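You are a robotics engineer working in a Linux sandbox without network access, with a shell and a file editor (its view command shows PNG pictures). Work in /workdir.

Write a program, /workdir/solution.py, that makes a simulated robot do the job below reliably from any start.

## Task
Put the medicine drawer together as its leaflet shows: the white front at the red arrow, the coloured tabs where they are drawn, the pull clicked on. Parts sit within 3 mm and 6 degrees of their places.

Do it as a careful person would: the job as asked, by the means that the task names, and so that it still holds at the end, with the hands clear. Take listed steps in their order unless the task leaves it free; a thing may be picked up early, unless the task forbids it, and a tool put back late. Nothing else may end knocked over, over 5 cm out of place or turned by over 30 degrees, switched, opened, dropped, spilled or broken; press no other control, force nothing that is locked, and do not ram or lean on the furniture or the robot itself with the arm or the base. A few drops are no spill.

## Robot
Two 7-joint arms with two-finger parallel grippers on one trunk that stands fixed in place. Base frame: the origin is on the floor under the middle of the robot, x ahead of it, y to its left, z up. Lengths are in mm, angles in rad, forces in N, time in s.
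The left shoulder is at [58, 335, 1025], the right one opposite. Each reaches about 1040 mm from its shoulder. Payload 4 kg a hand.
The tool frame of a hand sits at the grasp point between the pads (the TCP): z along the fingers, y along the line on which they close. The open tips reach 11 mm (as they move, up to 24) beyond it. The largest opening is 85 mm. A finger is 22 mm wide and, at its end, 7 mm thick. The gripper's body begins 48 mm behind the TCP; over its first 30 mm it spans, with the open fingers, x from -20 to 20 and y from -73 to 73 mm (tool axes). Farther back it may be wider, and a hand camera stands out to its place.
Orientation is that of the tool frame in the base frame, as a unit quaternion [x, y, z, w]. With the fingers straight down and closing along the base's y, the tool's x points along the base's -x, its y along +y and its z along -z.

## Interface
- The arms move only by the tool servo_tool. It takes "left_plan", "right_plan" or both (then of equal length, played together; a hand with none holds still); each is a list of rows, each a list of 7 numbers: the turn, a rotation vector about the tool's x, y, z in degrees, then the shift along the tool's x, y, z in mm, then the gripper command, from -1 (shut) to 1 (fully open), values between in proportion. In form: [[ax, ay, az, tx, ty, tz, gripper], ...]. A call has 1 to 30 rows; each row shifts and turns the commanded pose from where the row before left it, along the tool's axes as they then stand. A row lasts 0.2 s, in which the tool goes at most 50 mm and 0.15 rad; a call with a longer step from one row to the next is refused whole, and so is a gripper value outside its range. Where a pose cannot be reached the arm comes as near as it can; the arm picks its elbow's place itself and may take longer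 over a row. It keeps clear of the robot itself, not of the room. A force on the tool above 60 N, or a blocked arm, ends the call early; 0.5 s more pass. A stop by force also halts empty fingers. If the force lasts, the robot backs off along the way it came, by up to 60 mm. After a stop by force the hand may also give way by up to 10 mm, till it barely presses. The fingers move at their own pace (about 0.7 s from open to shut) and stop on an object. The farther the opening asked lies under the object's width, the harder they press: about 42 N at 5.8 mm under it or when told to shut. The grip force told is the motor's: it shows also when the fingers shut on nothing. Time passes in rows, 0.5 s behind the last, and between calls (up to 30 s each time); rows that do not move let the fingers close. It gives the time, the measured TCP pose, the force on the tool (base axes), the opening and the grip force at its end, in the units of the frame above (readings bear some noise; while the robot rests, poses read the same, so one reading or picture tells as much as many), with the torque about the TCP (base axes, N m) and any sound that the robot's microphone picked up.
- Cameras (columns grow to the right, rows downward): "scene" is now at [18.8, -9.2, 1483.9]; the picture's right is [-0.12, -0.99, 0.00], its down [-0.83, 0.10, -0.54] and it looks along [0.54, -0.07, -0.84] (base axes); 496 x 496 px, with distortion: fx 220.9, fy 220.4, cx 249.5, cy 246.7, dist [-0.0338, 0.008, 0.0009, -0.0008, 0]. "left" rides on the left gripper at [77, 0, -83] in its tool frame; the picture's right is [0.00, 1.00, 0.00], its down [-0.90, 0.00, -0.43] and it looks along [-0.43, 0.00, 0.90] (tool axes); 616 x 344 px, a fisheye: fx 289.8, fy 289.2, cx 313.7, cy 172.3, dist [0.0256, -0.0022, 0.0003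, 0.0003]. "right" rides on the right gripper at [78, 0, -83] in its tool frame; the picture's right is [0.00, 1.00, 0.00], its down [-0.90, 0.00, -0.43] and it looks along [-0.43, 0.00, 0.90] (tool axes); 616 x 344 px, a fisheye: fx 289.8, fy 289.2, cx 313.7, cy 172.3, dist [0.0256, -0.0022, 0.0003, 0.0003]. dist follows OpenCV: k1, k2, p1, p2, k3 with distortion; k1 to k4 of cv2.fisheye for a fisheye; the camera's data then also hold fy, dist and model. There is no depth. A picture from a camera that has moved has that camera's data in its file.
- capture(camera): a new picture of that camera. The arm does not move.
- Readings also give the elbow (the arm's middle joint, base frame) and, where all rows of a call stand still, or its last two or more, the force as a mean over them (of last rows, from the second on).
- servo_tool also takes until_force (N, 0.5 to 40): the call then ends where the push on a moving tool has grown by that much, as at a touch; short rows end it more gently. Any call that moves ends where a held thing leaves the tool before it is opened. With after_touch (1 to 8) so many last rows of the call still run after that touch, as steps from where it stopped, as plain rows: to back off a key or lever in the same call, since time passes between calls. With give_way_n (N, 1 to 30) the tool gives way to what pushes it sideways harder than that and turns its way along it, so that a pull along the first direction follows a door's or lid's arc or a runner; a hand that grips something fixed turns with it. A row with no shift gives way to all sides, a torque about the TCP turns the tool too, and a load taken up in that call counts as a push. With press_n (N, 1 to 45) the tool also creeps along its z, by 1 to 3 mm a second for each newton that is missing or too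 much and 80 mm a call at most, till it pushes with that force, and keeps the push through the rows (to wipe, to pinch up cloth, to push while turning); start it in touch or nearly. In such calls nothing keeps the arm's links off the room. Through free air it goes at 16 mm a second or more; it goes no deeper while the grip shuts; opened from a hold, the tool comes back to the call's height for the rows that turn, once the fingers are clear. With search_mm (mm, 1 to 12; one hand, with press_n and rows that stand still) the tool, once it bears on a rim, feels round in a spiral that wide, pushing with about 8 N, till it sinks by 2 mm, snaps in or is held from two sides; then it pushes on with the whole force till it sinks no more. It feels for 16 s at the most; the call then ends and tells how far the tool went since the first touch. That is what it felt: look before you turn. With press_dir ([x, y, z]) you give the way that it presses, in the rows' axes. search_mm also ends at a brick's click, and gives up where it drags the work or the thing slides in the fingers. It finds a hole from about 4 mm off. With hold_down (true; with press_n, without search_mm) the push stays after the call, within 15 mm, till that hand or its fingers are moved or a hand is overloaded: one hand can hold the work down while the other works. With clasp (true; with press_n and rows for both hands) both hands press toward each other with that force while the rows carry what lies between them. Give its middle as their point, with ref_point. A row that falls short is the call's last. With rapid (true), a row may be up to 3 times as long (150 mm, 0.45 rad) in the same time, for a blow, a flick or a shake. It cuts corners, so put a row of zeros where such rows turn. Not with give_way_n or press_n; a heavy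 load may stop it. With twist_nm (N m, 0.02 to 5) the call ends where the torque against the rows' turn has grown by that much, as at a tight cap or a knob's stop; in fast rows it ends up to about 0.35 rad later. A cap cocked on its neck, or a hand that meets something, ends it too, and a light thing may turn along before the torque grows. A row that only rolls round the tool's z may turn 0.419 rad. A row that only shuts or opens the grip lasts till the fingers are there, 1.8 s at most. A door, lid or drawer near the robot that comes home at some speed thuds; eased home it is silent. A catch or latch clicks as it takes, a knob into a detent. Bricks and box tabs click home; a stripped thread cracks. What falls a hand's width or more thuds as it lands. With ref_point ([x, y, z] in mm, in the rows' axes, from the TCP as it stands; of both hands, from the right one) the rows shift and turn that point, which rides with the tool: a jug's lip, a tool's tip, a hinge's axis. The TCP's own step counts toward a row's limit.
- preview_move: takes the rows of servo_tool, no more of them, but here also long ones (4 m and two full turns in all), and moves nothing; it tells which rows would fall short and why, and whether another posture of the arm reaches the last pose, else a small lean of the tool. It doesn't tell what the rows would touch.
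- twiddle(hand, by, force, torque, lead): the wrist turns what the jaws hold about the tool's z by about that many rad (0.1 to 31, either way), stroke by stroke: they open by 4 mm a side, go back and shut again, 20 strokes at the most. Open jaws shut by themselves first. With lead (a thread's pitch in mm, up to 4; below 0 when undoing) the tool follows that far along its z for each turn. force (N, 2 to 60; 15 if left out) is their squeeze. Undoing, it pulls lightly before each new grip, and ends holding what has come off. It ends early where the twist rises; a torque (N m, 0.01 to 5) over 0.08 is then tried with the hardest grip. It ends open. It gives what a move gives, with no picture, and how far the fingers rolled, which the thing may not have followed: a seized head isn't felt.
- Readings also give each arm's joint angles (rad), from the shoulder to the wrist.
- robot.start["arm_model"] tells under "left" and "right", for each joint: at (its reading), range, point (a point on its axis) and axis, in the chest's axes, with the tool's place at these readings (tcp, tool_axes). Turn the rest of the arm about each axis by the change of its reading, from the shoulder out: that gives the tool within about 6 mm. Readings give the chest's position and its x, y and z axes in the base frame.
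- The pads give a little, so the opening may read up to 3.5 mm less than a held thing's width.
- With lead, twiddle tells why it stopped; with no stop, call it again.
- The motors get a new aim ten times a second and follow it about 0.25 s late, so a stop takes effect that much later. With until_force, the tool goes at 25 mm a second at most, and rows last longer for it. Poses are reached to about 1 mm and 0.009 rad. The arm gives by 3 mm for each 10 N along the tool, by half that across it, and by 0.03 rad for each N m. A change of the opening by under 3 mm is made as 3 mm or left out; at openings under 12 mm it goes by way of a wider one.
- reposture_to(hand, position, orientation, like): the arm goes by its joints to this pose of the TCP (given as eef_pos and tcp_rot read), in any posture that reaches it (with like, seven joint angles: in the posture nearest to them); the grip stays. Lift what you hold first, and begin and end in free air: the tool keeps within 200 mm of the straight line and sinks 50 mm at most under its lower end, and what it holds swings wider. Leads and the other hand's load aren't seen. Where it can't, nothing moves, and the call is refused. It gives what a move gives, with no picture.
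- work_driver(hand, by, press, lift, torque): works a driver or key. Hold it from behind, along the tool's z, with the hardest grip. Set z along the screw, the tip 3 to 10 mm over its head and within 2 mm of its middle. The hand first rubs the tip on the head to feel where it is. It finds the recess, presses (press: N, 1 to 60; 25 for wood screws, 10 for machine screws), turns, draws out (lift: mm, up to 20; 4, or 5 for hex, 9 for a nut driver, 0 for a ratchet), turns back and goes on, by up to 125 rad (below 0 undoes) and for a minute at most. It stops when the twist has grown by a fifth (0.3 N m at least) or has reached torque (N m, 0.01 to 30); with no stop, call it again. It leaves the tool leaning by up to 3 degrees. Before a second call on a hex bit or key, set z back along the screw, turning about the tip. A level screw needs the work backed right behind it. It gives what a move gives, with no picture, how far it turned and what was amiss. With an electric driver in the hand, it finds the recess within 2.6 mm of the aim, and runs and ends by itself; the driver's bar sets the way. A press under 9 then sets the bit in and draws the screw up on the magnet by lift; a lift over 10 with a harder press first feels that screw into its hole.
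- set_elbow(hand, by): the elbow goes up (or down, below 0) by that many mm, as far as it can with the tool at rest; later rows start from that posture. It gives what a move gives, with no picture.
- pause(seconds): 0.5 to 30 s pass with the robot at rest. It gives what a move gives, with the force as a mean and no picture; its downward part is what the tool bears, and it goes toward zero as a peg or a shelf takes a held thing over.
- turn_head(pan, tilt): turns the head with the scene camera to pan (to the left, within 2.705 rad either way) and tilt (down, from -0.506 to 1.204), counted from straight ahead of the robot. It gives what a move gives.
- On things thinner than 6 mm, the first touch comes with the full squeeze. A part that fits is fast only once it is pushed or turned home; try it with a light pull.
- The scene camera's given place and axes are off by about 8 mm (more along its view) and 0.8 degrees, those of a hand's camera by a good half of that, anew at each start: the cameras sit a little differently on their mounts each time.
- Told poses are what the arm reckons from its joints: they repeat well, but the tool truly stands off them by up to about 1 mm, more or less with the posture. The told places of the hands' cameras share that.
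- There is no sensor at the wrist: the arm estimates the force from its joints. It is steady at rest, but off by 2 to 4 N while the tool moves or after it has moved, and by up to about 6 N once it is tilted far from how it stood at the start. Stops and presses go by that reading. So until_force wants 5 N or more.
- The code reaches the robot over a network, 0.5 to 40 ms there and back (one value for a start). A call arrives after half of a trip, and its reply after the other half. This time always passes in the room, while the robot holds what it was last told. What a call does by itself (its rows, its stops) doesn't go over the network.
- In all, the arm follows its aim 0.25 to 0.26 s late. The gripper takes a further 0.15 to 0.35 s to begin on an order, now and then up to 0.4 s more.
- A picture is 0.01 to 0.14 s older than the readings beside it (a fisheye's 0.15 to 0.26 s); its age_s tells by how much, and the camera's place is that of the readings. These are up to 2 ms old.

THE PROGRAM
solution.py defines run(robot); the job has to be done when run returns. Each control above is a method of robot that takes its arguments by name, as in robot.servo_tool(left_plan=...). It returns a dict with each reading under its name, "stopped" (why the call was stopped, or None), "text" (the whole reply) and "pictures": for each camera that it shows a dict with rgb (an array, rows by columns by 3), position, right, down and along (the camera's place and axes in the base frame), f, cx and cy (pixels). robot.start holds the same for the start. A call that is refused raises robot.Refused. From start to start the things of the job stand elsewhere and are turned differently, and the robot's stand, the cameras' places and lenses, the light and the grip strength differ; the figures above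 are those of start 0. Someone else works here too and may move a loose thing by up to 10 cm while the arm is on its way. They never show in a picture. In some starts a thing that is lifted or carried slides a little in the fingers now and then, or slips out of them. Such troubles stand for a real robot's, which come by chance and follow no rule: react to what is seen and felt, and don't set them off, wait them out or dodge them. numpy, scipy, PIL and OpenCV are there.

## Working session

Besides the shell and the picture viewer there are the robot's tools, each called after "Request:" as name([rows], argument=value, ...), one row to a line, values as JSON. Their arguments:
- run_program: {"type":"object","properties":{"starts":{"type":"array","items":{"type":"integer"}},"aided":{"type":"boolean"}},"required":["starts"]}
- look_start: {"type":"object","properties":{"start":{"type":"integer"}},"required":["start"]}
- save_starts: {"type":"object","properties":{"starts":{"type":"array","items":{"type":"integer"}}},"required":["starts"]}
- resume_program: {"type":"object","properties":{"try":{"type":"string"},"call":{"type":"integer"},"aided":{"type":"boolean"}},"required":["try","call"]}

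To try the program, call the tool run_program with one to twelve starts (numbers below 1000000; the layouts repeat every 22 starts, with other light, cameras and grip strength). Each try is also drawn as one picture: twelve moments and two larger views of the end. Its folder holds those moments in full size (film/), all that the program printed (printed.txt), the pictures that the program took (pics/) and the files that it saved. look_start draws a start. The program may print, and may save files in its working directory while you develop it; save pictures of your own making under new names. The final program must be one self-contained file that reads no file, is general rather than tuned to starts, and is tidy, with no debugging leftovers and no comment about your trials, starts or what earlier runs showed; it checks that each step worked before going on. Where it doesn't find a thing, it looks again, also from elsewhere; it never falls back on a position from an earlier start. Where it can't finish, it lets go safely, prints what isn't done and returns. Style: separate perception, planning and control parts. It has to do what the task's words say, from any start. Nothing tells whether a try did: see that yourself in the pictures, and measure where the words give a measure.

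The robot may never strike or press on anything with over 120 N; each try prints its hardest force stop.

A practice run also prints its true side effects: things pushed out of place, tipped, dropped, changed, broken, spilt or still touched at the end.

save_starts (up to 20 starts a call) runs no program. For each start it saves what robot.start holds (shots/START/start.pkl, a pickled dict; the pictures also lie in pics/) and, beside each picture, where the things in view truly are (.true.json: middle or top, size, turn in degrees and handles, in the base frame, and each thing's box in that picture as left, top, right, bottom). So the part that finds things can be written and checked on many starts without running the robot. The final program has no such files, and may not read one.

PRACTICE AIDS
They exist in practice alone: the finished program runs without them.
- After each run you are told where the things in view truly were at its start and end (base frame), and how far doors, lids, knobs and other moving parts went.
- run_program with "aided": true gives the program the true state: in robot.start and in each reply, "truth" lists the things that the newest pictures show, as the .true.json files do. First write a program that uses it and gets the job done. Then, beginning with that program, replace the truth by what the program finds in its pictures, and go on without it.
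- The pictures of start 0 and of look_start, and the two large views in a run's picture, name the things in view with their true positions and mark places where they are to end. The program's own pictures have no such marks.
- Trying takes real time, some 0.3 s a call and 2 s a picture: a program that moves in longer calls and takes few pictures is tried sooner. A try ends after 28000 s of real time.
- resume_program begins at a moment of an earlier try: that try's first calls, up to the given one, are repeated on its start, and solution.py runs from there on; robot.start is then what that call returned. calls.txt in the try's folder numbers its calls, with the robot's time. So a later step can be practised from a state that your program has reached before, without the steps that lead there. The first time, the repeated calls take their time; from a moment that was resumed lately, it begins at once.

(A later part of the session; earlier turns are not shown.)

```bash
cd /workdir && cat src/10_geometry.py src/20_kit.py
```

```text
"""Puts the medicine drawer together in the order of its leaflet.

One hand holds a part over its place while both hand cameras measure how it
stands to its grooves; then it is lowered by feel, let go and looked at again.
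A part that has left its stand or the fingers is searched for, taken as it lies
and, where that grasp won't do, handed to the other hand.
Lengths are in mm, angles in degrees, poses are 4 x 4 matrices in the base frame.
"""
import copy
import functools
import itertools
from dataclasses import dataclass

import cv2
import numpy as np
from scipy.spatial import cKDTree
from scipy.spatial.transform import Rotation


class Trouble(Exception):
    """A step did not work."""


# ----------------------------------------------------------------------------
# Geometry; most of it also takes arrays of poses
# ----------------------------------------------------------------------------
X, Y, Z = np.eye(3)
inverse = np.linalg.inv


def length(v):
    return np.linalg.norm(v, axis=-1)


def unit(v):
    return v / (length(v)[..., None] + 1e-12)


def dot(a, b):
    return (a * b).sum(-1)


def angle_between(a, b):
    return np.degrees(np.arctan2(length(np.cross(a, b)), dot(a, b)))


def turn(vector):
    """Rotation matrix of a rotation vector."""
    return Rotation.from_rotvec(np.radians(vector)).as_matrix()


def pose(position=(0, 0, 0), R=np.eye(3)):
    position = np.asarray(position, float)
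    T = np.zeros(np.broadcast_shapes(position.shape[:-1], R.shape[:-2]) + (4, 4))
    T[..., :3, :3], T[..., :3, 3], T[..., 3, 3] = R, position, 1
    return T


def carry(T, points):
    points = np.asarray(points, float)
    shift = T[..., None, :3, 3] if T.ndim > 2 and points.ndim > 1 else T[..., :3, 3]
    return points @ np.swapaxes(T[..., :3, :3], -1, -2) + shift


def motion(step):
    """Pose of a step: a shift (its first three numbers) and a turn."""
    return pose(step[..., :3], turn(step[..., 3:]))


def difference(A, B):
    """The step, in the axes of A, that takes pose A to pose B."""
    D = inverse(A) @ B
    angles = np.degrees(Rotation.from_matrix(D[..., :3, :3]).as_rotvec())
    return np.concatenate([D[..., :3, 3], angles], axis=-1)


def near(A, B, distance, angle):
    step = difference(A, B)
    return (length(step[..., :3]) < distance) & (length(step[..., 3:]) < angle)


def shifted(T, shift):
    return pose(shift) @ T


def backed(T, distance):
    """A hand's pose drawn back along its fingers."""
    return T @ pose(-distance * Z)


def turned_about(T, point, vector):
    return pose(point, turn(vector)) @ pose(-point) @ T


def grid(ranges):
    """All steps with the given (reach, spacing) on some of the six axes."""
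    axes = [np.arange(-r[0], r[0] + 1e-6, r[1]) if r else [0.0] for r in map(ranges.get, range(6))]
    return np.stack(np.meshgrid(*axes), axis=-1).reshape(-1, 6)


def box(x0, x1, y0, y1, z0, z1):
    return np.sort([[x0, y0, z0], [x1, y1, z1]], axis=0).astype(float)


def both_sides(x0, x1, y0, y1, z0, z1):
    return [box(x0, x1, y0, y1, z0, z1), box(x0, x1, -y0, -y1, z0, z1)]


def box_corners(boxes):
    return boxes[:, np.array(list(np.ndindex(2, 2, 2))), np.arange(3)]


def cast(boxes, eye, rays):
    """How far each ray goes from the eye till it enters one of the boxes."""
    enter, leave = 0.0, np.inf
    rays = np.where(np.abs(rays) < 1e-9, 1e-9, rays)
    for axis in range(3):
        a = (boxes[:, 0, axis] - eye[axis]) / rays[:, axis, None]
        b = (boxes[:, 1, axis] - eye[axis]) / rays[:, axis, None]
        enter = np.maximum(enter, np.minimum(a, b))
        leave = np.minimum(leave, np.maximum(a, b))
    return np.where(enter < leave - 1e-3, enter, np.inf).min(axis=1)


def in_sight(eye, points, things):
    """Which points are not hidden from the eye by one of the things (boxes, pose)."""
    rays, distance = unit(points - eye), length(points - eye)
    seen = np.ones(len(points), bool)
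    for boxes, T in things:
        seen[seen] = cast(boxes, carry(inverse(T), eye), rays[seen] @ T[:3, :3]) > distance[seen] - 0.3
    return seen


def gaps(boxes, poses, others, T):
    """How far boxes at each of some poses stay from other boxes at T; below 0 they overlap."""
    relative = (inverse(T) @ poses).reshape(-1, 4, 4).astype(np.float32)
    middles, other_middles = (b.mean(1).T.astype(np.float32) for b in (boxes, others))
    halves, other_halves = ((b[:, 1] - b[:, 0]).T.astype(np.float32) / 2 for b in (boxes, others))
    found = [np.zeros(0)]
    for first in range(0, len(relative), 200):
        R, shift = relative[first:first + 200, :3, :3], relative[first:first + 200, :3, 3:]
        own = np.swapaxes(R, 1, 2)
        fixed = np.broadcast_to(np.eye(3, dtype=np.float32), own.shape)
        crossed = np.cross(own[:, :, None], fixed[:, None]).reshape(-1, 9, 3)
        axes = unit(np.concatenate([own, fixed, crossed + 1e-5], axis=1))      # that may part two boxes
        apart = np.abs((axes @ R @ middles + axes @ shift)[..., None] - (axes @ other_middles)[:, :, None])
        apart -= (np.abs(axes @ R) @ halves)[..., None]
        apart -= (np.abs(axes) @ other_halves)[:, :, None]
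        found.append(apart.max(1).min((1, 2)))
    return np.concatenate(found)


def directions(count):
    """Directions spread evenly over the sphere."""
    z, angle = 1 - (2 * np.arange(count) + 1) / count, np.arange(count) * np.pi * (3 - np.sqrt(5))
    return np.c_[np.sqrt(1 - z * z)[:, None] * np.c_[np.cos(angle), np.sin(angle)], z]


SIGHTS = directions(1500)


class Shape:
    """A union of boxes, with points sampled along its edges."""

    def __init__(self, boxes, pitch=2.5, flips=()):
        self.boxes = np.array(boxes)
        self.low, self.high = self.boxes[:, 0].min(0), self.boxes[:, 1].max(0)
        self.middle, self.size = (self.low + self.high) / 2, self.high - self.low
        self.outline = np.array([[self.low, self.high]])
        self.symmetries = [self.flip(180 * axis) for axis in (np.zeros(3), *flips)]
        edges = np.vstack([self._edge(corners, axis, sides, pitch) for corners in self.boxes
                           for axis in range(3) for sides in np.ndindex(2, 2)])
        self.points, self.directions = edges[:, :3], edges[:, 3:]

    def flip(self, vector):
        """A turn of the shape about its middle."""
        return turned_about(np.eye(4), self.middle, vector)

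    def lookalikes(self):
        """The turns that leave the shape's outline much as it is, but not the shape."""
        turns = [self.flip(v) for v in np.degrees(Rotation.create_group("O").as_rotvec())]
        kept = []
        for T in sorted(turns, key=lambda T: -np.trace(T)):
            same = any(near(K @ S, T, 1, 1) for K in kept for S in self.symmetries)
            if not same and np.abs(np.abs(T[:3, :3]) @ self.size - self.size).max() < 5:
                kept.append(T)
        return kept

    def contains(self, points):
        points = points[:, None]
        return ((points > self.boxes[:, 0]) & (points < self.boxes[:, 1])).all(2).any(1)

    def _edge(self, corners, axis, sides, pitch):
        """Samples on one edge of a box, leaving out where it is only a seam."""
        a, b = (axis + 1) % 3, (axis + 2) % 3
        span = corners[1, axis] - corners[0, axis]
        count = int(np.clip(round(span / pitch), 1, 70))
        points = np.zeros((count, 3))
        points[:, axis] = corners[0, axis] + (np.arange(count) + 0.5) * span / count
        points[:, a], points[:, b] = corners[sides[0], a], corners[sides[1], b]
        aside = 0.05 * np.eye(3)
        filled = sum(self.contains(points + i * aside[a] + j * aside[b]).astype(int)
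                     for i in (-1, 1) for j in (-1, 1))
        points = points[filled % 2 == 1]
        return np.c_[points, np.tile(np.eye(3)[axis], (len(points), 1))]

    def skin(self):
        """Patches of the surface: their middles, and their areas as seen from each of the SIGHTS."""
        patches, pitch = [], np.sqrt(np.sort(self.size)[1:].prod() / 50)
        for (low, high), axis, side in itertools.product(self.boxes, range(3), (0, 1)):
            counts = np.where(np.arange(3) == axis, 1, np.ceil((high - low) / pitch)).astype(int)
            cell = (high - low) / counts
            for index in np.ndindex(*counts):
                point, normal = low + (np.array(index) + 0.5) * cell, np.eye(3)[axis] * (2 * side - 1)
                point += normal * (cell[axis] / 2 + 0.01)
                if not self.contains(point[None])[0]:
                    area = np.maximum(SIGHTS @ normal, 0) * cell.prod() / cell[axis]
                    patches.append((point, area * np.isinf(cast(self.boxes, point, SIGHTS))))
        points, areas = map(np.array, zip(*patches))
        return points, areas.T


class Body:
    """A shape and where it is believed to be; it moves along with its base."""

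    def __init__(self, name, shape, local, base=None, colour=None):
        self.name, self.shape, self.colour = name, shape, colour
        self.put(local, base)

    def put(self, local, base=None):
        self.local, self.base = local.copy(), base

    def put_at(self, T, base):
        self.put(inverse(base.T) @ T, base)

    @property
    def T(self):
        return self.base.T @ self.local if self.base else self.local

    @property
    def chain(self):
        """The body itself and all that it rests on."""
        return [self] + (self.base.chain if self.base else [])

    @property
    def thing(self):
        return self.shape.boxes, self.T

    @property
    def middle(self):
        return carry(self.T, self.shape.middle)

    @property
    def corners(self):
        return carry(self.T, box_corners(self.shape.boxes).reshape(-1, 3))


def clearance(boxes, poses, bodies, far=25.0):
    """How far boxes at each of some poses stay from the bodies, up to far."""
    poses = np.reshape(poses, (-1, 4, 4))
    least = np.full(len(poses), far)
    for body in bodies:
        close = np.flatnonzero(least > 0)
        close = close[gaps(boxes, poses[close], body.shape.outline, body.T) < least[close]]
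        least[close] = np.minimum(least[close], gaps(boxes, poses[close], body.shape.boxes, body.T))
    return least


# ----------------------------------------------------------------------------
# The kit: shapes of its pieces and what the leaflet shows
# ----------------------------------------------------------------------------
# The kit's frame lies on the board under the carcass's middle, x toward the
# drawer's back. A part's frame lies in the middle of its lower edge, x along
# its thickness, y along its length, z up.
FLOOR, RIM = 5.0, 55.0
PLAY = 0.4
GROOVES = ((-100, 4), (-50, 2), (0, 2), (50, 2), (100, 4))     # place, half thickness


def spans(start, end, gaps):
    """What is left of a stretch when grooves (place, half thickness) are cut from it."""
    cuts = [c + s * (half + PLAY) for c, half in gaps for s in (-1, 1)]
    return np.reshape([start, *cuts, end], (-1, 2))


def carcass_boxes():
    boxes = [box(-112, 112, -79, 79, 0, FLOOR)]
    for s in (-1, 1):
        boxes.append(box(-112, 112, s * 74, s * 79, FLOOR, RIM))
        boxes += [box(a, b, s * 70, s * 74, FLOOR, RIM) for a, b in spans(-112, 112, GROOVES)]
    return boxes


def wall_boxes(inward, height):
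    """The front or back, with the groove on its inner face."""
    return ([box(-4 * inward, inward, -73.6, 73.6, 0, height)]
            + both_sides(inward, 4 * inward, 2.4, 73.6, 0, height))


def rails(x, y, half_thickness, half_length):
    inner = half_thickness + 0.5
    return [box(x + s * inner, x + s * (inner + 7), y - half_length, y + half_length, 0, 11)
            for s in (-1, 1)]


def stand_boxes():
    """The stands on the board, in which the parts wait."""
    boxes = [box(-103.8, -96.2, -257, -193, 0, 30)]
    for x, half in ((-130, 4), (-70, 4), (-10, 2), (50, 2), (110, 2)):
        boxes += rails(x, 205, half, 55)
    boxes += [box(-80, 60, -135 + s * 2.5, -135 + s * 9.5, 0, 11) for s in (-1, 1)]
    boxes += [box(x - 1.8, x + 1.8, -217, -183, 0, 22) for x in (-10, 50, 110)]
    return boxes + rails(-20, -268, 1, 20)


CARCASS = Shape(carcass_boxes())
BOARD = Shape([box(-170, 150, -310, 310, -11, 0)], pitch=4)
STANDS = Shape(stand_boxes(), pitch=4)
BACK = Shape(wall_boxes(-1, 50), flips=[X])
FRONT = Shape(wall_boxes(1, 52) + both_sides(-4, 4, 25, 73.6, 52, 70))
SHORT = Shape([box(-2, 2, -73.6, 73.6, 23, 46)] + both_sides(-2, 2, 2.4, 73.6, 0, 23), flips=[Z])
LONG = Shape([box(-2, 2, -98.6, 98.6, 0, 23)]
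             + [box(-2, 2, a, b, 23, 46) for a, b in spans(-98.6, 98.6, GROOVES[1:4])], flips=[Z])
TAB = Shape([box(-5.4, 5.4, -15, 15, 14, 32), box(-5.4, -2.4, -15, 15, 0, 14),
             box(2.4, 5.4, -15, 15, 0, 14)], pitch=1.5, flips=[Z])
PULL = Shape([box(-7.3, -4.4, -31, 31, 0, 38.5), box(4.4, 7.3, -31, 31, 21.5, 38.5),
              box(-4.4, 4.4, -24.6, 24.6, 21.5, 38.5), box(-27.4, -7.3, -31, 31, 0, 4.2),
              box(-13.3, -10.2, -21.5, 21.5, 4.2, 8.2)]
             + both_sides(-10.2, -7.3, 25.6, 31, 4.2, 25)
             + both_sides(-13.3, -10.2, 21.5, 31, 4.2, 25), pitch=1.5)
PLATE = Shape([box(-1, 1, -25, 25, 0, 36)], pitch=1.5, flips=[Z])

TABLE = Shape([box(-400, 600, -900, 900, -60, -11)])
APRONS = [Shape([box(-195, 150 + far, -310 - wide, 310 + wide, -60, -11)]) for far, wide in ((25, 35), (110, 170))]
# Room that is left to other things on the table: low ones beside the board, tall ones behind it.
BESIDE = Shape([box(-200, 200, 350, 900, -11, 20), box(-200, 200, -900, -340, -11, 40),
                box(175, 600, -900, 900, -11, 90), box(195, 600, -900, 900, -11, 280)])

LENGTHWISE = turn(90 * Z)
PARTS = {                                                       # shape, colour, pose in its stand
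    "back": (BACK, "wood", pose((-70, 205, 0))),
    "front": (FRONT, "white", pose((-130, 205, 0))),
    "long divider": (LONG, "grey", pose((-10, -135, 0), LENGTHWISE)),
    "first short divider": (SHORT, "grey", pose((-10, 205, 0))),
    "second short divider": (SHORT, "grey", pose((50, 205, 0))),
    "third short divider": (SHORT, "grey", pose((110, 205, 0))),
    "red tab": (TAB, "red", pose((-10, -200, 8))),
    "yellow tab": (TAB, "yellow", pose((50, -200, 8))),
    "blue tab": (TAB, "blue", pose((110, -200, 8))),
    "pull": (PULL, "teal", pose((-100, -225, 9))),
    "name plate": (PLATE, "cream", pose((-20, -268, 0))),
}


def kit_shape():
    """Board, carcass and the parts that stand fast in their stands, as one shape."""
    boxes = [*BOARD.boxes, *STANDS.boxes, *CARCASS.boxes]
    for shape, _, home in PARTS.values():
        if shape is not PULL:
            boxes += list(np.sort(carry(home, shape.boxes), axis=1))
    return Shape(boxes, pitch=5)


@dataclass
class Place:
    """Where a part is to end, and how it gets there from above."""
    base: Body
    local: np.ndarray
    depth: float                # from the mouth of its grooves down to its seat
    aside: float = 0.0          # how far along its x it has to come down to the mouth
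    clicks: bool = False

    def at(self, height=0.0, aside=0.0):
        return self.base.T @ self.local @ pose((aside, 0, height))
```

```bash
cd /workdir && cat src/30_perception.py src/32_search.py
```

```text
# ----------------------------------------------------------------------------
# Perception
# ----------------------------------------------------------------------------
class View:
    """A picture with its lens and its camera's pose."""

    def __init__(self, picture, name, mount=None, hands=()):
        self.name = name
        self.rgb = picture["rgb"].astype(np.float32)
        self.smooth = cv2.GaussianBlur(self.rgb, (0, 0), 0.7)
        axes = np.array([picture["right"], picture["down"], picture["along"]], float).T
        self.told = pose(picture["position"], Rotation.from_matrix(axes).as_matrix())
        self.mount = np.eye(4) if mount is None else mount      # the camera's error on its hand
        self.error = np.eye(4)                                  # the arm's error at this pose
        self.focal = np.array([picture["f"], picture.get("fy", picture["f"])])
        self.centre = np.array([picture["cx"], picture["cy"]])
        self.dist = np.array(picture["dist"], float)
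        self.fisheye = picture.get("model") == "fisheye"
        self.hands = list(hands)                                # (boxes, pose) that may hide things

    @property
    def T(self):
        return self.told @ self.mount @ self.error

    def pixels(self, local):
        """Pixels of points given in the camera's frame."""
        k = self.dist
        xy = local[..., :2]
        if self.fisheye:
            r = np.linalg.norm(xy, axis=-1, keepdims=True) + 1e-9
            t = np.arctan2(r, local[..., 2:])
            t2 = t * t
            xy = xy / r * t * (1 + t2 * (k[0] + t2 * (k[1] + t2 * (k[2] + t2 * k[3]))))
        else:
            xy = xy / np.maximum(local[..., 2:], 1.0)
            r2 = np.minimum((xy * xy).sum(-1, keepdims=True), 4.0)
            tangent = k[[3, 2]]
            xy = (xy * (1 + r2 * (k[0] + r2 * (k[1] + r2 * k[4])))
                  + 2 * xy * (xy @ tangent)[..., None] + r2 * tangent)
        return xy * self.focal + self.centre

    def project(self, points):
        return self.pixels(carry(inverse(self.T), points))

    def inside(self, pixels, margin=5):
        size = np.array(self.rgb.shape[1::-1])
        return ((pixels > margin) & (pixels < size - 1 - margin)).all(-1)

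    def sample(self, pixels, image=None):
        """Colours at an array of pixels with two leading axes."""
        pixels = pixels.astype(np.float32)
        return cv2.remap(self.smooth if image is None else image, pixels[..., 0], pixels[..., 1],
                         cv2.INTER_LINEAR, borderMode=cv2.BORDER_REPLICATE)

    def sees(self, points, bodies=()):
        """Which points lie in the picture and are not hidden by a hand or body."""
        eye = self.T[:3, 3]
        seen = self.inside(self.project(points)) & ((points - eye) @ self.T[:3, 2] > 10)
        seen[seen] = in_sight(eye, points[seen], self.hands + [body.thing for body in bodies])
        return seen

    def reached(self, T):
        """The pose to command for a pose that this view shows, given the arm's error here."""
        return pose(carry(self.told @ self.mount @ inverse(self.T), T[:3, 3]), T[:3, :3])

    def rays(self):
        """The direction in which each pixel of a hand's fisheye looks."""
        rows, columns = np.indices(self.rgb.shape[:2])
        xy = (np.stack([columns, rows], axis=-1) - self.centre) / self.focal
        angles = np.linspace(0, 1.6, 200)
        spread = self.pixels(np.c_[np.sin(angles), 0 * angles, np.cos(angles)])[:, 0]
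        angle = np.interp(length(xy), (spread - self.centre[0]) / self.focal[0], angles)[..., None]
        return np.concatenate([unit(xy) * np.sin(angle), np.cos(angle)], axis=-1) @ self.T[:3, :3].T

    def render(self, bodies):
        """For each pixel the distance to the nearest body and its index; -1 for a hand or nothing."""
        rays = self.rays().reshape(-1, 3)
        depth, label = np.full(len(rays), np.inf), np.full(len(rays), -1)
        things = [(i, *body.thing) for i, body in enumerate(bodies)] + [(-1, *hand) for hand in self.hands]
        for i, boxes, T in things:
            eye, local = carry(inverse(T), self.T[:3, 3]), rays @ T[:3, :3]
            outline = np.array([[boxes[:, 0].min(0), boxes[:, 1].max(0)]])
            index = np.flatnonzero(cast(outline, eye, local) < depth)
            distance = cast(boxes, eye, local[index])
            nearer = distance < depth[index]
            depth[index[nearer]], label[index[nearer]] = distance[nearer], i
        return depth.reshape(self.rgb.shape[:2]), label.reshape(self.rgb.shape[:2])


class Edges:
    """The edge samples of one body that one view shows."""

    def __init__(self, view, body, bodies):
        self.view, self.body = view, body
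        seen = view.sees(carry(body.T, body.shape.points), bodies)
        self.points, self.directions = body.shape.points[seen], body.shape.directions[seen]
        self.room = np.full(len(self.points), np.inf)           # pixels to the next edge beside it

    def keep(self, which):
        self.points, self.directions, self.room = self.points[which], self.directions[which], self.room[which]

    def locate(self):
        """Pixels of the samples, and the edges' normals there."""
        T = inverse(self.view.T) @ self.body.T
        pixels = self.view.pixels(carry(T, self.points))
        along = unit(self.view.pixels(carry(T, self.points + 0.5 * self.directions)) - pixels)
        return pixels, np.c_[-along[:, 1], along[:, 0]]

    def profiles(self, reach):
        """How fast the colour changes across each edge, every half pixel up to reach."""
        pixels, normals = self.locate()
        offsets = np.arange(-reach - 1, reach + 1.01, 0.5)
        line = pixels[:, None] + offsets[:, None] * normals[:, None]
        along = 1.2 * np.c_[normals[:, 1], -normals[:, 0]][:, None]
        colour = sum(self.view.sample(line + s * along) for s in (-1, 0, 1)) / 3
        change = np.linalg.norm(colour[:, 2:] - colour[:, :-2], axis=2)
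        return offsets[1:-1], change

    def match(self, reach):
        """Finds in the picture the edge that belongs to each sample."""
        pixels, self.normals = self.locate()
        offsets, change = self.profiles(reach)
        inner = change[:, 1:-1]
        peaks = (inner >= change[:, :-2]) & (inner > change[:, 2:])
        peaks &= np.abs(offsets[1:-1]) <= 0.55 * self.room[:, None]
        score = peaks * np.sqrt(inner) * np.exp(-(offsets[1:-1] / reach) ** 2)
        i, j = np.arange(len(pixels)), score.argmax(1) + 1
        a, b, c = change[i, j - 1], change[i, j], change[i, j + 1]
        found = score.max(1) > 0
        self.offsets = np.where(found, offsets[j] + 0.25 * (a - c) / np.minimum(a - 2 * b + c, -1e-6), reach)
        self.targets = pixels + self.offsets[:, None] * self.normals
        self.weights = found * np.clip((b - 3) / 12, 0, 1)

    def slopes(self):
        """Misses in pixels, and their slopes by a step of the view, the body or one of its bases."""
        local = carry(inverse(self.view.T) @ self.body.T, self.points)
        pixels = self.view.pixels(local)
        g = np.stack([((self.view.pixels(local + 0.01 * e) - pixels) * self.normals).sum(1) / 0.01
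                      for e in np.eye(3)], axis=1)
        slopes = {self.view: -np.c_[g, np.radians(np.cross(local, g))]}
        slopes[self.view.name] = slopes[self.view]
        for body in self.body.chain:
            T = inverse(body.T) @ self.view.T
            along = g @ T[:3, :3].T
            slopes[body] = np.c_[along, np.radians(np.cross(carry(T, local), along))]
        return ((pixels - self.targets) * self.normals).sum(1), slopes


def visible_edges(view, bodies, wanted=None):
    """Edges of the wanted bodies in a view, without those that blur into a nearer one."""
    sets = [e for e in (Edges(view, body, bodies) for body in bodies) if len(e.points)]
    if not sets:
        return []
    pixels, normals = (np.vstack(v) for v in zip(*(e.locate() for e in sets)))
    depth = np.concatenate([np.linalg.norm(carry(e.body.T, e.points) - view.T[:3, 3], axis=1) for e in sets])
    pairs = cKDTree(pixels).query_pairs(8, output_type="ndarray")
    i, j = np.vstack([pairs, pairs[:, ::-1]]).T
    gap = np.abs(((pixels[i] - pixels[j]) * normals[i]).sum(1))
    beside = (gap > 0.4) & (np.abs((normals[i] * normals[j]).sum(1)) > 0.9)
    blurred = (gap < 2.2) & (depth[j] > depth[i] + 12)
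    room = np.full(len(pixels), np.inf)
    np.minimum.at(room, i[beside & ~blurred], gap[beside & ~blurred])
    for e, own in zip(sets, np.split(room, np.cumsum([len(e.points) for e in sets]))):
        e.room = own
        e.keep(own > 2.2)
    return [e for e in sets if len(e.points) and (wanted is None or e.body in wanted)]


class Unknown:
    """A pose that a fit may change in place, held to its first value by a spread."""

    def __init__(self, T, spread):
        self.T, self.first = T, T.copy()
        self.stiffness = 1 / np.square(np.asarray(spread, float))


ARM_ERROR = (0.8, 0.8, 0.8, 0.2, 0.2, 0.2)
MOUNT_ERROR = (6, 6, 6, 0.6, 0.6, 0.6)
PIXEL_NOISE = 1.5


def fit(views, bodies, free, reaches=(2.5, 2, 1.5), arm_error=ARM_ERROR, mounts=False, wanted=None):
    """Moves the cameras and the free bodies {body: spread} till the edges meet the pictures."""
    unknowns = {body: Unknown(body.local, spread) for body, spread in free.items()}
    for view in views:
        unknowns[view] = Unknown(view.error, arm_error)
        unknowns[view].first = np.eye(4)
        if mounts:
            unknowns[view.name] = Unknown(view.mount, MOUNT_ERROR)
    column = {key: slice(6 * i, 6 * i + 6) for i, key in enumerate(unknowns)}
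    size = 6 * len(unknowns)
    for reach in reaches:
        sets = [e for view in views for e in visible_edges(view, bodies, wanted)]
        for e in sets:
            e.match(reach)
        for scale in (reach / 2, reach / 3, reach / 4):
            H, g = np.zeros((size, size)), np.zeros(size)
            for key, unknown in unknowns.items():
                H[column[key], column[key]] = np.diag(unknown.stiffness)
                g[column[key]] = unknown.stiffness * difference(unknown.first, unknown.T)
            for e in sets:
                miss, slopes = e.slopes()
                J = np.zeros((len(miss), size))
                for key, slope in slopes.items():
                    if key in column:
                        J[:, column[key]] = slope
                weight = e.weights / (1 + (miss / scale) ** 2) / PIXEL_NOISE ** 2
                H += J.T @ (J * weight[:, None])
                g += J.T @ (weight * miss)
            step = -np.linalg.solve(H, g)
            for key, unknown in unknowns.items():
                unknown.T[:] = unknown.T @ motion(step[column[key]])


def edge_votes(views, bodies, wanted):
    """For each visible edge sample of the wanted bodies, from 0 to 1, how well the pictures confirm it."""
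    votes = [np.zeros(0)]
    for e in (e for view in views for e in visible_edges(view, bodies, wanted)):
        e.match(2)
        votes.append((np.abs(e.offsets) < 0.8) * e.weights)
    return np.concatenate(votes)


def support(views, bodies, wanted):
    votes = edge_votes(views, bodies, wanted)
    return votes.sum() / max(len(votes), 20)


def nudge(mover, views, bodies, wanted, steps):
    """Gives a body or view that one of many small steps which puts the edges on most contrast."""
    score = np.zeros(len(steps))
    for e in (e for view in views for e in visible_edges(view, bodies, wanted)):
        e.match(1)
        shifts = e.slopes()[1][mover] @ steps.T
        offsets, change = e.profiles(int(min(np.abs(shifts).max(), 60)) + 2)
        index = np.clip(np.rint((shifts - offsets[0]) * 2).astype(int), 0, len(offsets) - 1)
        score += np.take_along_axis(np.sqrt(np.minimum(change, 40)), index, axis=1).sum(0)
    reach = np.abs(steps).max(0) + 1e-9
    score *= 1 - 0.03 * np.square(steps / reach).sum(1)
    T = mover.error if isinstance(mover, View) else mover.local
    T[:] = T @ motion(steps[score.argmax()])


def plan_picture(view, frame, xs, ys):
    """The view's colours on a grid in the x-y plane of a frame, and where it shows them."""
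    points = carry(frame, np.stack(np.meshgrid(xs, ys, [0.0], indexing="ij"), axis=-1)[:, :, 0])
    pixels = view.project(points)
    return view.sample(pixels), view.inside(pixels, 1)


def find_board(view):
    """The kit's rough pose from the head camera: a green board with a pale carcass on it."""
    cell, best = 6.0, (0.0, None)
    xs, ys = np.arange(-210, 190, cell), np.arange(-350, 350, cell)
    u, v = np.meshgrid(xs, ys, indexing="ij")
    template = ((np.abs(u + 10) < 160) & (np.abs(v) < 310)).astype(np.float32)
    template[(np.abs(u - 15) < 125) & (np.abs(v) < 82)] = 0
    template[(u > -140) & (np.abs(v - 205) < 75)] *= 0.35
    template = (template - template.mean()) / (template.var() * template.size)
    wide_x, wide_y = np.arange(-500, 500, cell), np.arange(-900, 900, cell)
    for height in np.arange(630, 880, 30):
        for yaw in np.arange(-30, 31, 5):
            frame = pose((700, 0, height), turn(yaw * Z))
            colour, shown = plan_picture(view, frame, wide_x, wide_y)
            red, green, _ = np.moveaxis(colour + 1, -1, 0)
            greenness = (np.clip(np.log(green / red) / 0.3, 0, 1) * shown).astype(np.float32)
            scores = cv2.matchTemplate(greenness, template, cv2.TM_CCORR)
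            i, j = np.unravel_index(scores.argmax(), scores.shape)
            if scores[i, j] > best[0]:
                best = scores[i, j], frame @ pose((wide_x[i] - xs[0], wide_y[j] - ys[0], 0))
    return best


# Colours as log(red / green), log(blue / green) and log(brightness), each less the board's; then their spreads.
TINTS = {
    "green": ((0.0, 0.0, -0.1), (0.06, 0.035, 0.4)),
    "wood": ((0.49, -0.11, 0.35), (0.05, 0.055, 0.6)),
    "brown": ((0.55, -0.19, 0.1), (0.06, 0.09, 0.5)),
    "table": ((0.33, 0.17, 0.95), (0.035, 0.035, 0.3)),
    "white": ((0.34, 0.14, 0.9), (0.045, 0.045, 0.45)),
    "cream": ((0.36, 0.03, 0.85), (0.045, 0.045, 0.4)),
    "grey": ((0.30, 0.19, 0.45), (0.045, 0.05, 0.45)),
    "red": ((1.4, 0.11, 0.1), (0.25, 0.08, 0.45)),
    "yellow": ((0.52, -1.25, 0.45), (0.07, 0.28, 0.45)),
    "blue": ((-0.2, 0.7, 0.2), (0.12, 0.12, 0.45)),
    "teal": ((-0.68, 0.21, 0.1), (0.2, 0.05, 0.45)),
}


def tints(rgb):
    logs = np.log(rgb + 8)
    return np.stack([logs[..., 0] - logs[..., 1], logs[..., 2] - logs[..., 1], logs.mean(-1)], axis=-1)


def unlikeness(tint, colour):
    mean, spread = TINTS[colour]
    return np.minimum(np.square((tint - mean) / spread).sum(-1), 14).astype(np.float32)


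class Evidence:
    """How much more each pixel of a view looks like a part than like what is known to be there."""

    def __init__(self, view, part, others):
        self.view, self.shape = view, part.shape
        depth, label = view.render(others)
        colours = np.array([body.colour for body in others] + [""])[label]
        tint = tints(view.smooth)
        if (colours == "green").any():
            tint -= np.median(tint[colours == "green"], axis=0)
        known = np.full(label.shape, 14.0)
        for colour in set(colours.ravel()) - {""}:
            there = cv2.dilate((colours == colour).astype(np.uint8), np.ones((3, 3))) > 0
            known[there] = np.minimum(known[there], unlikeness(tint[there], colour))
        own = unlikeness(tint, part.colour)
        odds = np.clip((known - own) / 8, -1, 1) - 0.25 * (own > 12)
        self.odds = (np.maximum(odds, -1) * (label >= 0)).astype(np.float32)
        self.depth = np.where(label >= 0, depth, 0).astype(np.float32)
        self.blurred = functools.cache(lambda blur: cv2.GaussianBlur(self.odds, (0, 0), blur))

    def at(self, local, odds):
        """The odds at points in the camera's frame, and whether the points are in view."""
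        pixels = self.view.pixels(local)
        shown = self.view.inside(pixels, 0) & (length(local) < self.view.sample(pixels, self.depth) + 3)
        return self.view.sample(pixels, odds) * shown, shown

    def cover(self, poses, blur):
        """The odds summed over the part's outline, in square mm, roughly for each of many poses."""
        points, areas = self.shape.skin
        relative = (inverse(self.view.T) @ poses).astype(np.float32)
        sight = (unit(inverse(relative)[:, :3, 3] - self.shape.middle) @ SIGHTS.T).argmax(1)
        return (self.at(carry(relative, points), self.blurred(blur))[0] * areas[sight]).sum(1)

    def about(self, T):
        """The odds of the pixels in the part's outline at one pose, and of those around it."""
        pixels = self.view.project(carry(T, self.shape.points))
        low, high = np.maximum([pixels.min(0) - 10, pixels.max(0) + 11], 0).astype(int)
        crop = np.s_[low[1]:high[1], low[0]:high[0]]
        rays = self.view.rays()[crop].reshape(-1, 3) @ T[:3, :3]
        distance = cast(self.shape.boxes, carry(inverse(T), self.view.T[:3, 3]), rays)
        within, odds = distance < self.depth[crop].ravel() + 1.5, self.odds[crop].ravel()
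        return odds[within], odds[~within]


def overlap(evidence, T):
    """How well the part's outline at a pose and the pixels that look like it agree, from 0 to 1."""
    within, around = map(np.concatenate, zip(*(e.about(T) for e in evidence)))
    agreeing = np.maximum(within, 0).sum()
    return agreeing / (agreeing + np.maximum(-within, 0).sum() + around[around > 0.5].sum() + 20)


def likely_points(evidence, frame, low, high):
    """The points in a box of a frame where the views agree that the part is."""
    axes = [np.arange(a, b, 5.0) for a, b in zip(low, high)]
    points = carry(frame, np.stack(np.meshgrid(*axes), axis=-1).reshape(len(axes[1]), -1, 3))
    total = votes = 0
    for e in evidence:
        odds, shown = e.at(carry(inverse(e.view.T), points), cv2.dilate(e.blurred(1.0), np.ones((3, 3))))
        total, votes = total + odds, votes + (odds > 0.3)
    return points[(total > 0.6) & (votes >= 2)], total[(total > 0.6) & (votes >= 2)]


def likely_poses(evidence, points, weights, obstacles, count=4):
    """The poses that cover most of the evidence, climbed to from random ones about the points."""
    shape, random = evidence[0].shape, np.random.default_rng(0)
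    middle = pose(shape.middle)

    def score(centred, blur, solid=True):
        poses = centred.reshape(-1, 4, 4) @ inverse(middle)
        cover = np.maximum(sum(e.cover(poses, blur) for e in evidence), 0) + 1
        sunk = np.maximum(-clearance(shape.boxes, poses, obstacles, 0.1) - 1.5, 0) if solid else 0
        return (cover * np.exp(-sunk / 8)).reshape(centred.shape[:-2])

    faces = Rotation.create_group("O").as_matrix()[random.integers(24, size=5000)]
    askew = random.normal(size=(5000, 3)) * random.choice([0, 10, 30], size=(5000, 1))
    R = turn(random.uniform(0, 360, (5000, 1)) * Z) @ turn(askew) @ faces
    chosen = random.choice(len(points), (5000, 2), p=weights ** 2 / (weights ** 2).sum())
    a, b = points[chosen[:, 0]], points[chosen[:, 1]]
    centred = pose(np.where(length(a - b)[:, None] < shape.size.max(), (a + b) / 2, a), R)
    centred = centred[np.argsort(-score(centred, 3.0, False))[:48]]
    for scale in np.geomspace(10, 1, 14):
        steps = random.normal(size=(len(centred), 30, 6)) * (random.random((len(centred), 30, 6)) < 0.5)
        steps *= scale * np.r_[np.full(3, 0.7), 60 / np.maximum(length(shape.size * (1 - np.eye(3))), 30)]
        steps[:, 0] = 0
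        tried = centred[:, None] @ motion(steps.reshape(-1, 6)).reshape(len(centred), -1, 4, 4)
        scores = score(tried, 2.0 if scale > 4 else 1.0)
        order = np.argsort(-scores.max(1))[:max(12, int(0.85 * len(centred)))]
        centred = tried[order, scores.argmax(1)[order]]
    alike, kept = [S @ F for S in shape.lookalikes() for F in shape.symmetries], []
    for T in centred @ inverse(middle):
        if not any(near(K @ F @ middle, T @ middle, 6, 12) for K in kept for F in alike):
            kept.append(T)
    return kept[:count]
```

```bash
cd /workdir && cat src/35_scene.py src/40_control.py
```

```text
# Spreads of what a fit may change: shifts along, then turns about the body's x, y and z.
FLAT = 0.01
ON_TABLE = (30, 30, 30, FLAT, FLAT, 5)
ON_BOARD = (3, 3, FLAT, FLAT, FLAT, 2)
IN_STAND = (0.5, 3, 0.3, 0.2, 2, 0.4)
LOOSE = (3, 3, 3, 6, 6, 6)
SEATED = (0.3, 0.3, 0.15, 0.1, 0.4, 0.2)
STEADY = (0.3, 0.3, 0.3, 0.05, 0.05, 0.05)
SHAKE = grid({0: (4, 0.5), 1: (4, 0.5), 2: (2, 1)})


class Scene:
    """What is where: the board with its stands, the carcass and the parts."""

    def __init__(self, T):
        self.board = Body("board", BOARD, T, colour="green")
        self.carcass = Body("carcass", CARCASS, T, colour="wood")
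        self.stands, self.table, self.beside, *self.aprons = (
            Body("fixture", shape, np.eye(4), self.board, "brown" if shape is STANDS else "table")
            for shape in (STANDS, TABLE, BESIDE, *APRONS))
        self.parts = {name: Body(name, shape, home, self.board, colour)
                      for name, (shape, colour, home) in PARTS.items()}
        self.missing = set()        # parts that are not where they were believed to be
        self.strayed = set()        # parts that have lain loose, so that they may be turned over

    @property
    def level(self):
        return self.board.T[2, 3]

    def bodies(self, *but):
        known = [self.board, self.stands, self.carcass, *self.parts.values()]
        return [body for body in known if body not in but and not self.missing.intersection(body.chain)]

    def obstacles(self, *but):
        return self.bodies(*but) + [self.table, self.beside]

    def on(self, base, *but):
        return [body for body in self.bodies(*but) if base in body.chain]

    def lock(self, views, base, *but):
        """Sets the views right by the edges of a base and of what rests on it."""
        wanted = self.on(base, *but)
        for view in views:
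            nudge(view, [view], self.bodies(), wanted, SHAKE)
        fit(views, self.bodies(), {self.carcass: ON_BOARD}, wanted=wanted)

    def lock_on_all(self, views):
        """Sets the views right by the board, then finds how far the carcass has slid."""
        self.lock(views, self.board)
        drawer = self.on(self.carcass)
        if support(views, self.bodies(), drawer) < 0.45:
            before = self.carcass.local.copy(), support(views, self.bodies(), drawer)
            for reach, step, angle in ((30, 2, 12), (6, 1, 3)):
                nudge(self.carcass, views, self.bodies(), drawer,
                      grid({0: (reach, step), 1: (reach, step), 5: (angle, angle / 6)}))
            fit(views, self.bodies(), {self.carcass: ON_BOARD}, (4, 3, 2), STEADY, wanted=drawer)
            if support(views, self.bodies(), drawer) < before[1] + 0.1:
                self.carcass.put(before[0])
        fit(views, self.bodies(), {self.carcass: ON_BOARD})

    def evidence(self, views, part, apron=0):
        return [Evidence(view, part, self.bodies(part) + [self.aprons[apron]]) for view in views]

    def shows(self, views, part):
        """Whether the views show a part where it is believed to be."""
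        edges = support(views, self.bodies(), [part])
        colours = overlap(self.evidence(views, part, 1), part.T) if edges < 0.6 else 1.0
        note("shows", part.name, edges, colours)
        return edges + colours / 2 > 0.68

    def best_of(self, views, part, poses, evidence=()):
        """Fits a part from each of some poses and leaves it at the best; returns its edge support."""
        bodies, base, results = self.bodies(part) + [part], part.base, []
        for T in poses:
            part.put(T)
            fit(views, bodies, {part: LOOSE}, (3, 2, 1.5), STEADY, wanted=[part])
            votes = edge_votes(views, bodies, [part])
            colours = sum(e.about(part.T)[0].sum() for e in evidence)
            sunk = max(-clearance(part.shape.boxes, part.T, self.bodies(part))[0] - 2, 0)
            results.append(((votes - 0.4).sum() + colours / 8 - 20 * sunk, votes.sum() / max(len(votes), 20), part.T))
        note("best of", [r[0] for r in results], [r[1] for r in results])
        _, edges, T = max(results, key=lambda result: result[0])
        part.put(inverse(base.T) @ T if base else T, base)
        return edges

    def find(self, views, part, apron=0, about=None):
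        """Searches the views for a part in any pose, on an apron or about a point."""
        evidence, obstacles = self.evidence(views, part, apron), self.bodies(part) + [self.table]
        shape = self.aprons[apron].shape
        low, high = np.r_[shape.low[:2], -9], np.r_[shape.high[:2], 110]
        if about is not None:
            middle, radius = carry(inverse(self.board.T), about), part.shape.size.max() / 2 + 20
            low, high = np.maximum(low, middle - radius), np.minimum(high, middle + radius)
        points, weights = likely_points(evidence, self.board.T, low, high)
        for _ in range(3):
            if len(points) < 5:
                break
            poses = likely_poses(evidence, points, weights, obstacles)
            turned = [poses[0] @ F for F in part.shape.lookalikes()[1:]]
            edges = self.best_of(views, part, poses + turned, evidence)
            colours, gap = overlap(evidence, part.T), clearance(part.shape.boxes, part.T, obstacles)[0]
            note("FIND", part.name, len(points), edges, colours, gap, difference(self.board.T, part.T))
            if edges + colours / 2 > 0.6 and colours > 0.3 and abs(gap) < 4:
                part.put_at(part.T, self.board)
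                self.missing.discard(part)
                self.strayed.add(part)
                return True
            elsewhere = length(points - part.middle) > part.shape.size.max() / 2 + 10
            points, weights = points[elsewhere], weights[elsewhere]
        return False

    def rest(self, part):
        """Lays a found part onto what bears it."""
        T, obstacles = part.T, self.bodies(part) + [self.table]
        up = max(np.r_[T[:3, :3].T, -T[:3, :3].T], key=lambda axis: axis[2])
        if angle_between(up, Z) * part.shape.size.max() < 110:
            T = turned_about(T, part.middle, unit(np.cross(up, Z)) * angle_between(up, Z))
        lifts = np.arange(-2, 2.05, 0.1)
        free = clearance(part.shape.boxes, shifted(T, lifts[:, None] * Z), obstacles) > 0
        if free.any() and not free.all():
            part.put_at(shifted(T, lifts[free][0] * Z), self.board)


# ----------------------------------------------------------------------------
# Control
# ----------------------------------------------------------------------------
OPEN = 85.0
UPPER_ARM, FOREARM, WRIST = 421.0, 314.4, 309.5     # the last from the wrist's centre to the TCP
REACH = 733.5                                       # from the shoulder to the wrist's centre
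ELBOW_OUT = np.radians(10)
CAMERA = np.array([77.5, 0, -83])
CAMERA_SLANT = 25.5


def hand_axes(heading, tilt=0.0):
    """Fingers down, the camera's side toward heading, the fingers swung that way by tilt."""
    return turn(heading * Z) @ turn(-tilt * Y) @ np.diag([1.0, -1.0, -1.0])


def heading_and_swing(R):
    """Splits a hand's axes into a heading and the swing that takes it off the vertical."""
    swing = unit(np.cross(-Z, R[:, 2])) * angle_between(-Z, R[:, 2])
    side = turn(-swing) @ R[:, 0]
    return np.degrees(np.arctan2(side[1], side[0])), swing


def tip_reach(width):
    """How far the finger tips reach beyond the TCP at an opening."""
    return 11 + 0.96 * (np.sqrt(57.5 ** 2 - (width / 2 - 5.5) ** 2) - 44)


def hand_boxes(width, spare=0.0, margin=0.0, sweep=0.0):
    """The room that the hand takes while it opens from width by spare and draws back by sweep."""
    a, b, tip = width / 2, min(width + spare, OPEN) / 2, tip_reach(width)
    links, knuckles = max(b + 33, b / 2 + 47), max(b + 33, 63)
    boxes = np.array(both_sides(-11, 11, a, b + 7, tip - 38, tip)
                     + both_sides(-8, 8, a, b + 14, tip - 38, tip - 5)
                     + both_sides(-14, 14, a, b + 22, tip - 50, tip - 37)
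                     + both_sides(-14, 14, a, b + 33, tip - 60, tip - 42)
                     + [box(-20, 20, -links, links, tip - 72, tip - 52),
                        box(-20, 20, -knuckles, knuckles, -92, tip - 70),
                        box(-38, 38, -43, 43, -142, -86), box(-47, 47, -47, 47, -355, -142),
                        box(-58, -30, -20, 20, -128, -78), box(30, 88, -46, 46, -180, -138),
                        box(30, 97, -18, 18, -120, -66)])                      # the last is the camera
    return boxes + [[-margin, -margin, -sweep], [margin, margin, 0]]


class Arm:
    """One arm: what it can reach, and its moves along straight lines."""

    def __init__(self, rig, name):
        self.rig, self.name = rig, name
        self.side = 1 if name == "left" else -1
        model = rig.readings["arm_model"][name]
        chest = pose(rig.readings["chest position"], np.array(rig.readings["chest axes"], float).T)
        self.shoulder = carry(chest, [*model["point"][0][:2], model["point"][1][2]])
        self.mount = np.eye(4)
        self.opening = OPEN

    def read(self, key):
        return np.array(self.rig.readings[f"{self.name}_{key}"], float)

    @property
    def other(self):
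        return self.rig.right if self is self.rig.left else self.rig.left

    @property
    def T(self):
        return pose(self.read("eef_pos"), Rotation.from_quat(self.read("tcp_rot")).as_matrix())

    @property
    def width(self):
        return float(self.read("width"))

    def forearm(self, poses):
        """At poses of the TCP: the wrist's centre, the forearm's direction and the way that the elbow bends."""
        wrist = carry(poses, -WRIST * Z)
        along = unit(wrist - self.shoulder)
        up = unit(Z - along * along[..., 2:])
        bulge = np.cos(ELBOW_OUT) * up + np.sin(ELBOW_OUT) * self.side * np.cross(up, along)
        span = np.clip(length(wrist - self.shoulder), 150, REACH)[..., None]
        foot = (UPPER_ARM ** 2 - FOREARM ** 2 + span ** 2) / (2 * span)
        fore = unit((span - foot) * along - np.sqrt(UPPER_ARM ** 2 - foot ** 2) * bulge)
        return wrist, fore, unit(fore * dot(fore, bulge)[..., None] - bulge)

    def joints(self, poses):
        """The arm's stretch and the wrist's twist, bend and roll at poses of the TCP."""
        wrist, fore, inward = self.forearm(poses)
        x, y, z = np.moveaxis(poses[..., :3, :3], -1, 0)
        twist = np.degrees(np.arctan2(dot(z, np.cross(fore, inward)), dot(z, inward)))
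        roll = np.degrees(np.arctan2(-dot(fore, y), dot(fore, x)))
        return length(wrist - self.shoulder), twist, angle_between(fore, z), roll

    def spine(self, poses):
        """Points along the arm from the elbow to the gripper's body."""
        wrist, fore, _ = self.forearm(poses)
        return np.stack([wrist - d * fore for d in np.linspace(FOREARM, 0, 6)]
                        + [wrist + d * poses[..., :3, 2] for d in (50, 100)], axis=-2)

    def from_other(self, poses, other_poses):
        """The room between this arm's links and the other's."""
        between = self.spine(poses)[..., None, :] - self.other.spine(other_poses)[..., None, :, :]
        return length(between).min((-1, -2)) - 130

    def slacks(self, poses):
        """How far each joint is from its end or from where the wrist would flip over."""
        stretch, twist, bend, roll = self.joints(poses)
        return np.stack([6 * (REACH - stretch), (stretch - 330) / 2, 140 - np.abs(twist),
                         2 * (114 - bend), 2 * (bend - 16), 170 - np.abs(roll)], axis=-1)

    def strain(self, poses):
        """The cost of poses: near 0 where they are easy, infinite where they are out of reach."""
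        slacks = self.slacks(poses)
        return np.where(slacks.min(-1) > 0, np.exp(-np.abs(slacks) / 20).sum(-1), np.inf)

    def leaned(self, poses, pivot=None, limit=REACH - 8):
        """The poses, leaned about their TCP or a pivot as little as it takes to be reached."""
        pivot = poses[..., :3, 3] if pivot is None else pivot
        wrist, shoulder = carry(poses, -WRIST * Z) - pivot, self.shoulder - pivot
        r, d = length(wrist), length(shoulder)
        allowed = np.degrees(np.arccos(np.clip((r * r + d * d - limit ** 2) / (2 * r * d), -1, 1)))
        lean = np.maximum(angle_between(wrist, shoulder) - allowed, 0)
        return turned_about(poses, pivot, unit(np.cross(wrist, shoulder)) * lean[..., None])

    def line(self, start, target, step):
        """Poses a row apart on a straight line, turning the way round that the wrist can."""
        (h0, s0), (h1, s1) = heading_and_swing(start[:3, :3]), heading_and_swing(target[:3, :3])
        shift, short = target[:3, 3] - start[:3, 3], (h1 - h0 + 180) % 360 - 180
        for spin in (short, short - 360 * np.sign(short)):
            angle = np.hypot(1.1 * spin, 1.2 * length(s1 - s0))
            count = int(max(1, np.ceil(length(shift) / step), np.ceil(angle / 7)))
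            t = np.arange(1, count + 1)[:, None] / count
            poses = pose(start[:3, 3] + t * shift, turn(s0 + t * (s1 - s0)) @ hand_axes(h0 + t * spin))
            if abs(short) < 20 or np.abs(np.diff(self.joints(np.r_[[start], poses])[3])).max() < 180:
                break
        return list(poses)

    def path(self, targets, step=40.0, start=None):
        """Poses a row apart from here through the targets, with a row of rest at each corner."""
        poses = [self.T if start is None else start]
        for target in targets:
            if not near(poses[-1], target, 0.01, 0.01):
                poses += poses[-1:] * (len(poses) > 1) + self.line(poses[-1], target, step)
        return np.array(poses)

    def row(self, step=np.zeros(6)):
        return [float(v) for v in (*step[3:], *step[:3], 2 * self.opening / OPEN - 1)]

    def rows(self, path, rest=0):
        return [self.row(difference(a, b)) for a, b in zip(path, path[1:])] + [self.row()] * rest

    def move(self, *targets, step=40.0, rest=0, **options):
        """Goes through the targets; returns why it was stopped, if it was."""
        return self.rig.play({self: self.rows(self.path(targets, step), rest)}, **options)

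    def settle(self, T, close=0.3, tries=2):
        """Gets the hand's readings onto a pose; a small hop gets over the servo's dead band."""
        for _ in range(tries):
            if length((T - self.T)[:2, 3]) < close and near(self.T, T, 0.8, 0.3):
                break
            self.move(shifted(T, 2 * Z), T, step=15)

    def grip(self, opening):
        """Sets the fingers and waits till they stand."""
        self.opening = float(np.clip(opening, 0, OPEN))
        self.rig.play({self: [self.row()] * 2})

    def press_down(self, force, rows=8):
        """Pushes straight down for a while; returns what was heard."""
        way = [float(v) for v in -self.T[2, :3]]
        self.rig.play({self: [self.row()] * rows}, press_n=float(force), press_dir=way)


class Rig:
    """The robot: its two arms, its cameras and its latest readings."""

    def __init__(self, robot):
        self.robot, self.readings = robot, dict(robot.start)
        self.left, self.right = Arm(self, "left"), Arm(self, "right")
        self.arms = (self.left, self.right)
        self.heard = ""

    def call(self, name, **arguments):
        try:
            reply = getattr(self.robot, name)(**arguments)
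        except self.robot.Refused as refusal:
            raise Trouble(f"the robot refused a move: {refusal}") from refusal
        self.readings.update(reply)
        return reply

    def play(self, plans, **options):
        """Plays the rows {arm: rows} together; returns why they were stopped, if they were."""
        count = max(len(rows) for rows in plans.values())
        plans = {arm: rows + [arm.row()] * (count - len(rows)) for arm, rows in plans.items()}
        for first in range(0, count, 30):
            rows = {f"{arm.name}_plan": rows[first:first + 30] for arm, rows in plans.items()}
            reply = self.call("servo_tool", **rows, **options)
            self.heard += reply["text"]
            if "left the tool" in str(reply["stopped"]):
                note("DROP at", [a.T[:3, 3] for a in plans])
                raise Trouble("the part slipped out of the fingers")
            if reply["stopped"]:
                return str(reply["stopped"])
        return None

    def travel(self, paths, rest=0):
        """Moves the arms along their paths {arm: poses} through free air; they have to arrive."""
        stopped = self.play({arm: arm.rows(path, rest) for arm, path in paths.items()})
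        for arm, path in paths.items():
            if not stopped and not near(arm.T, path[-1], 3, 1.5) and near(arm.T, path[-1], 40, 20):
                note("short of", difference(arm.T, path[-1]))
                stopped = arm.move(path[-1], step=15, rest=rest)
            if not near(arm.T, path[-1], 6, 3):
                note("NOT THERE", difference(arm.T, path[-1]), arm.read("joint angles"), arm.slacks(path[-1]))
                raise Trouble(f"the {arm.name} hand did not get to its place ({stopped or 'out of reach'})")

    def look(self, arm=None):
        """A view from an arm's camera, or from the head's."""
        name = arm.name if arm else "scene"
        picture = self.call("capture", camera=name)["pictures"][name]
        hands = [(hand_boxes(a.width, margin=1.5)[:-1 if a is arm else None], a.T @ pose(Z)) for a in self.arms]
        return View(picture, name, arm.mount if arm else None, hands)
```

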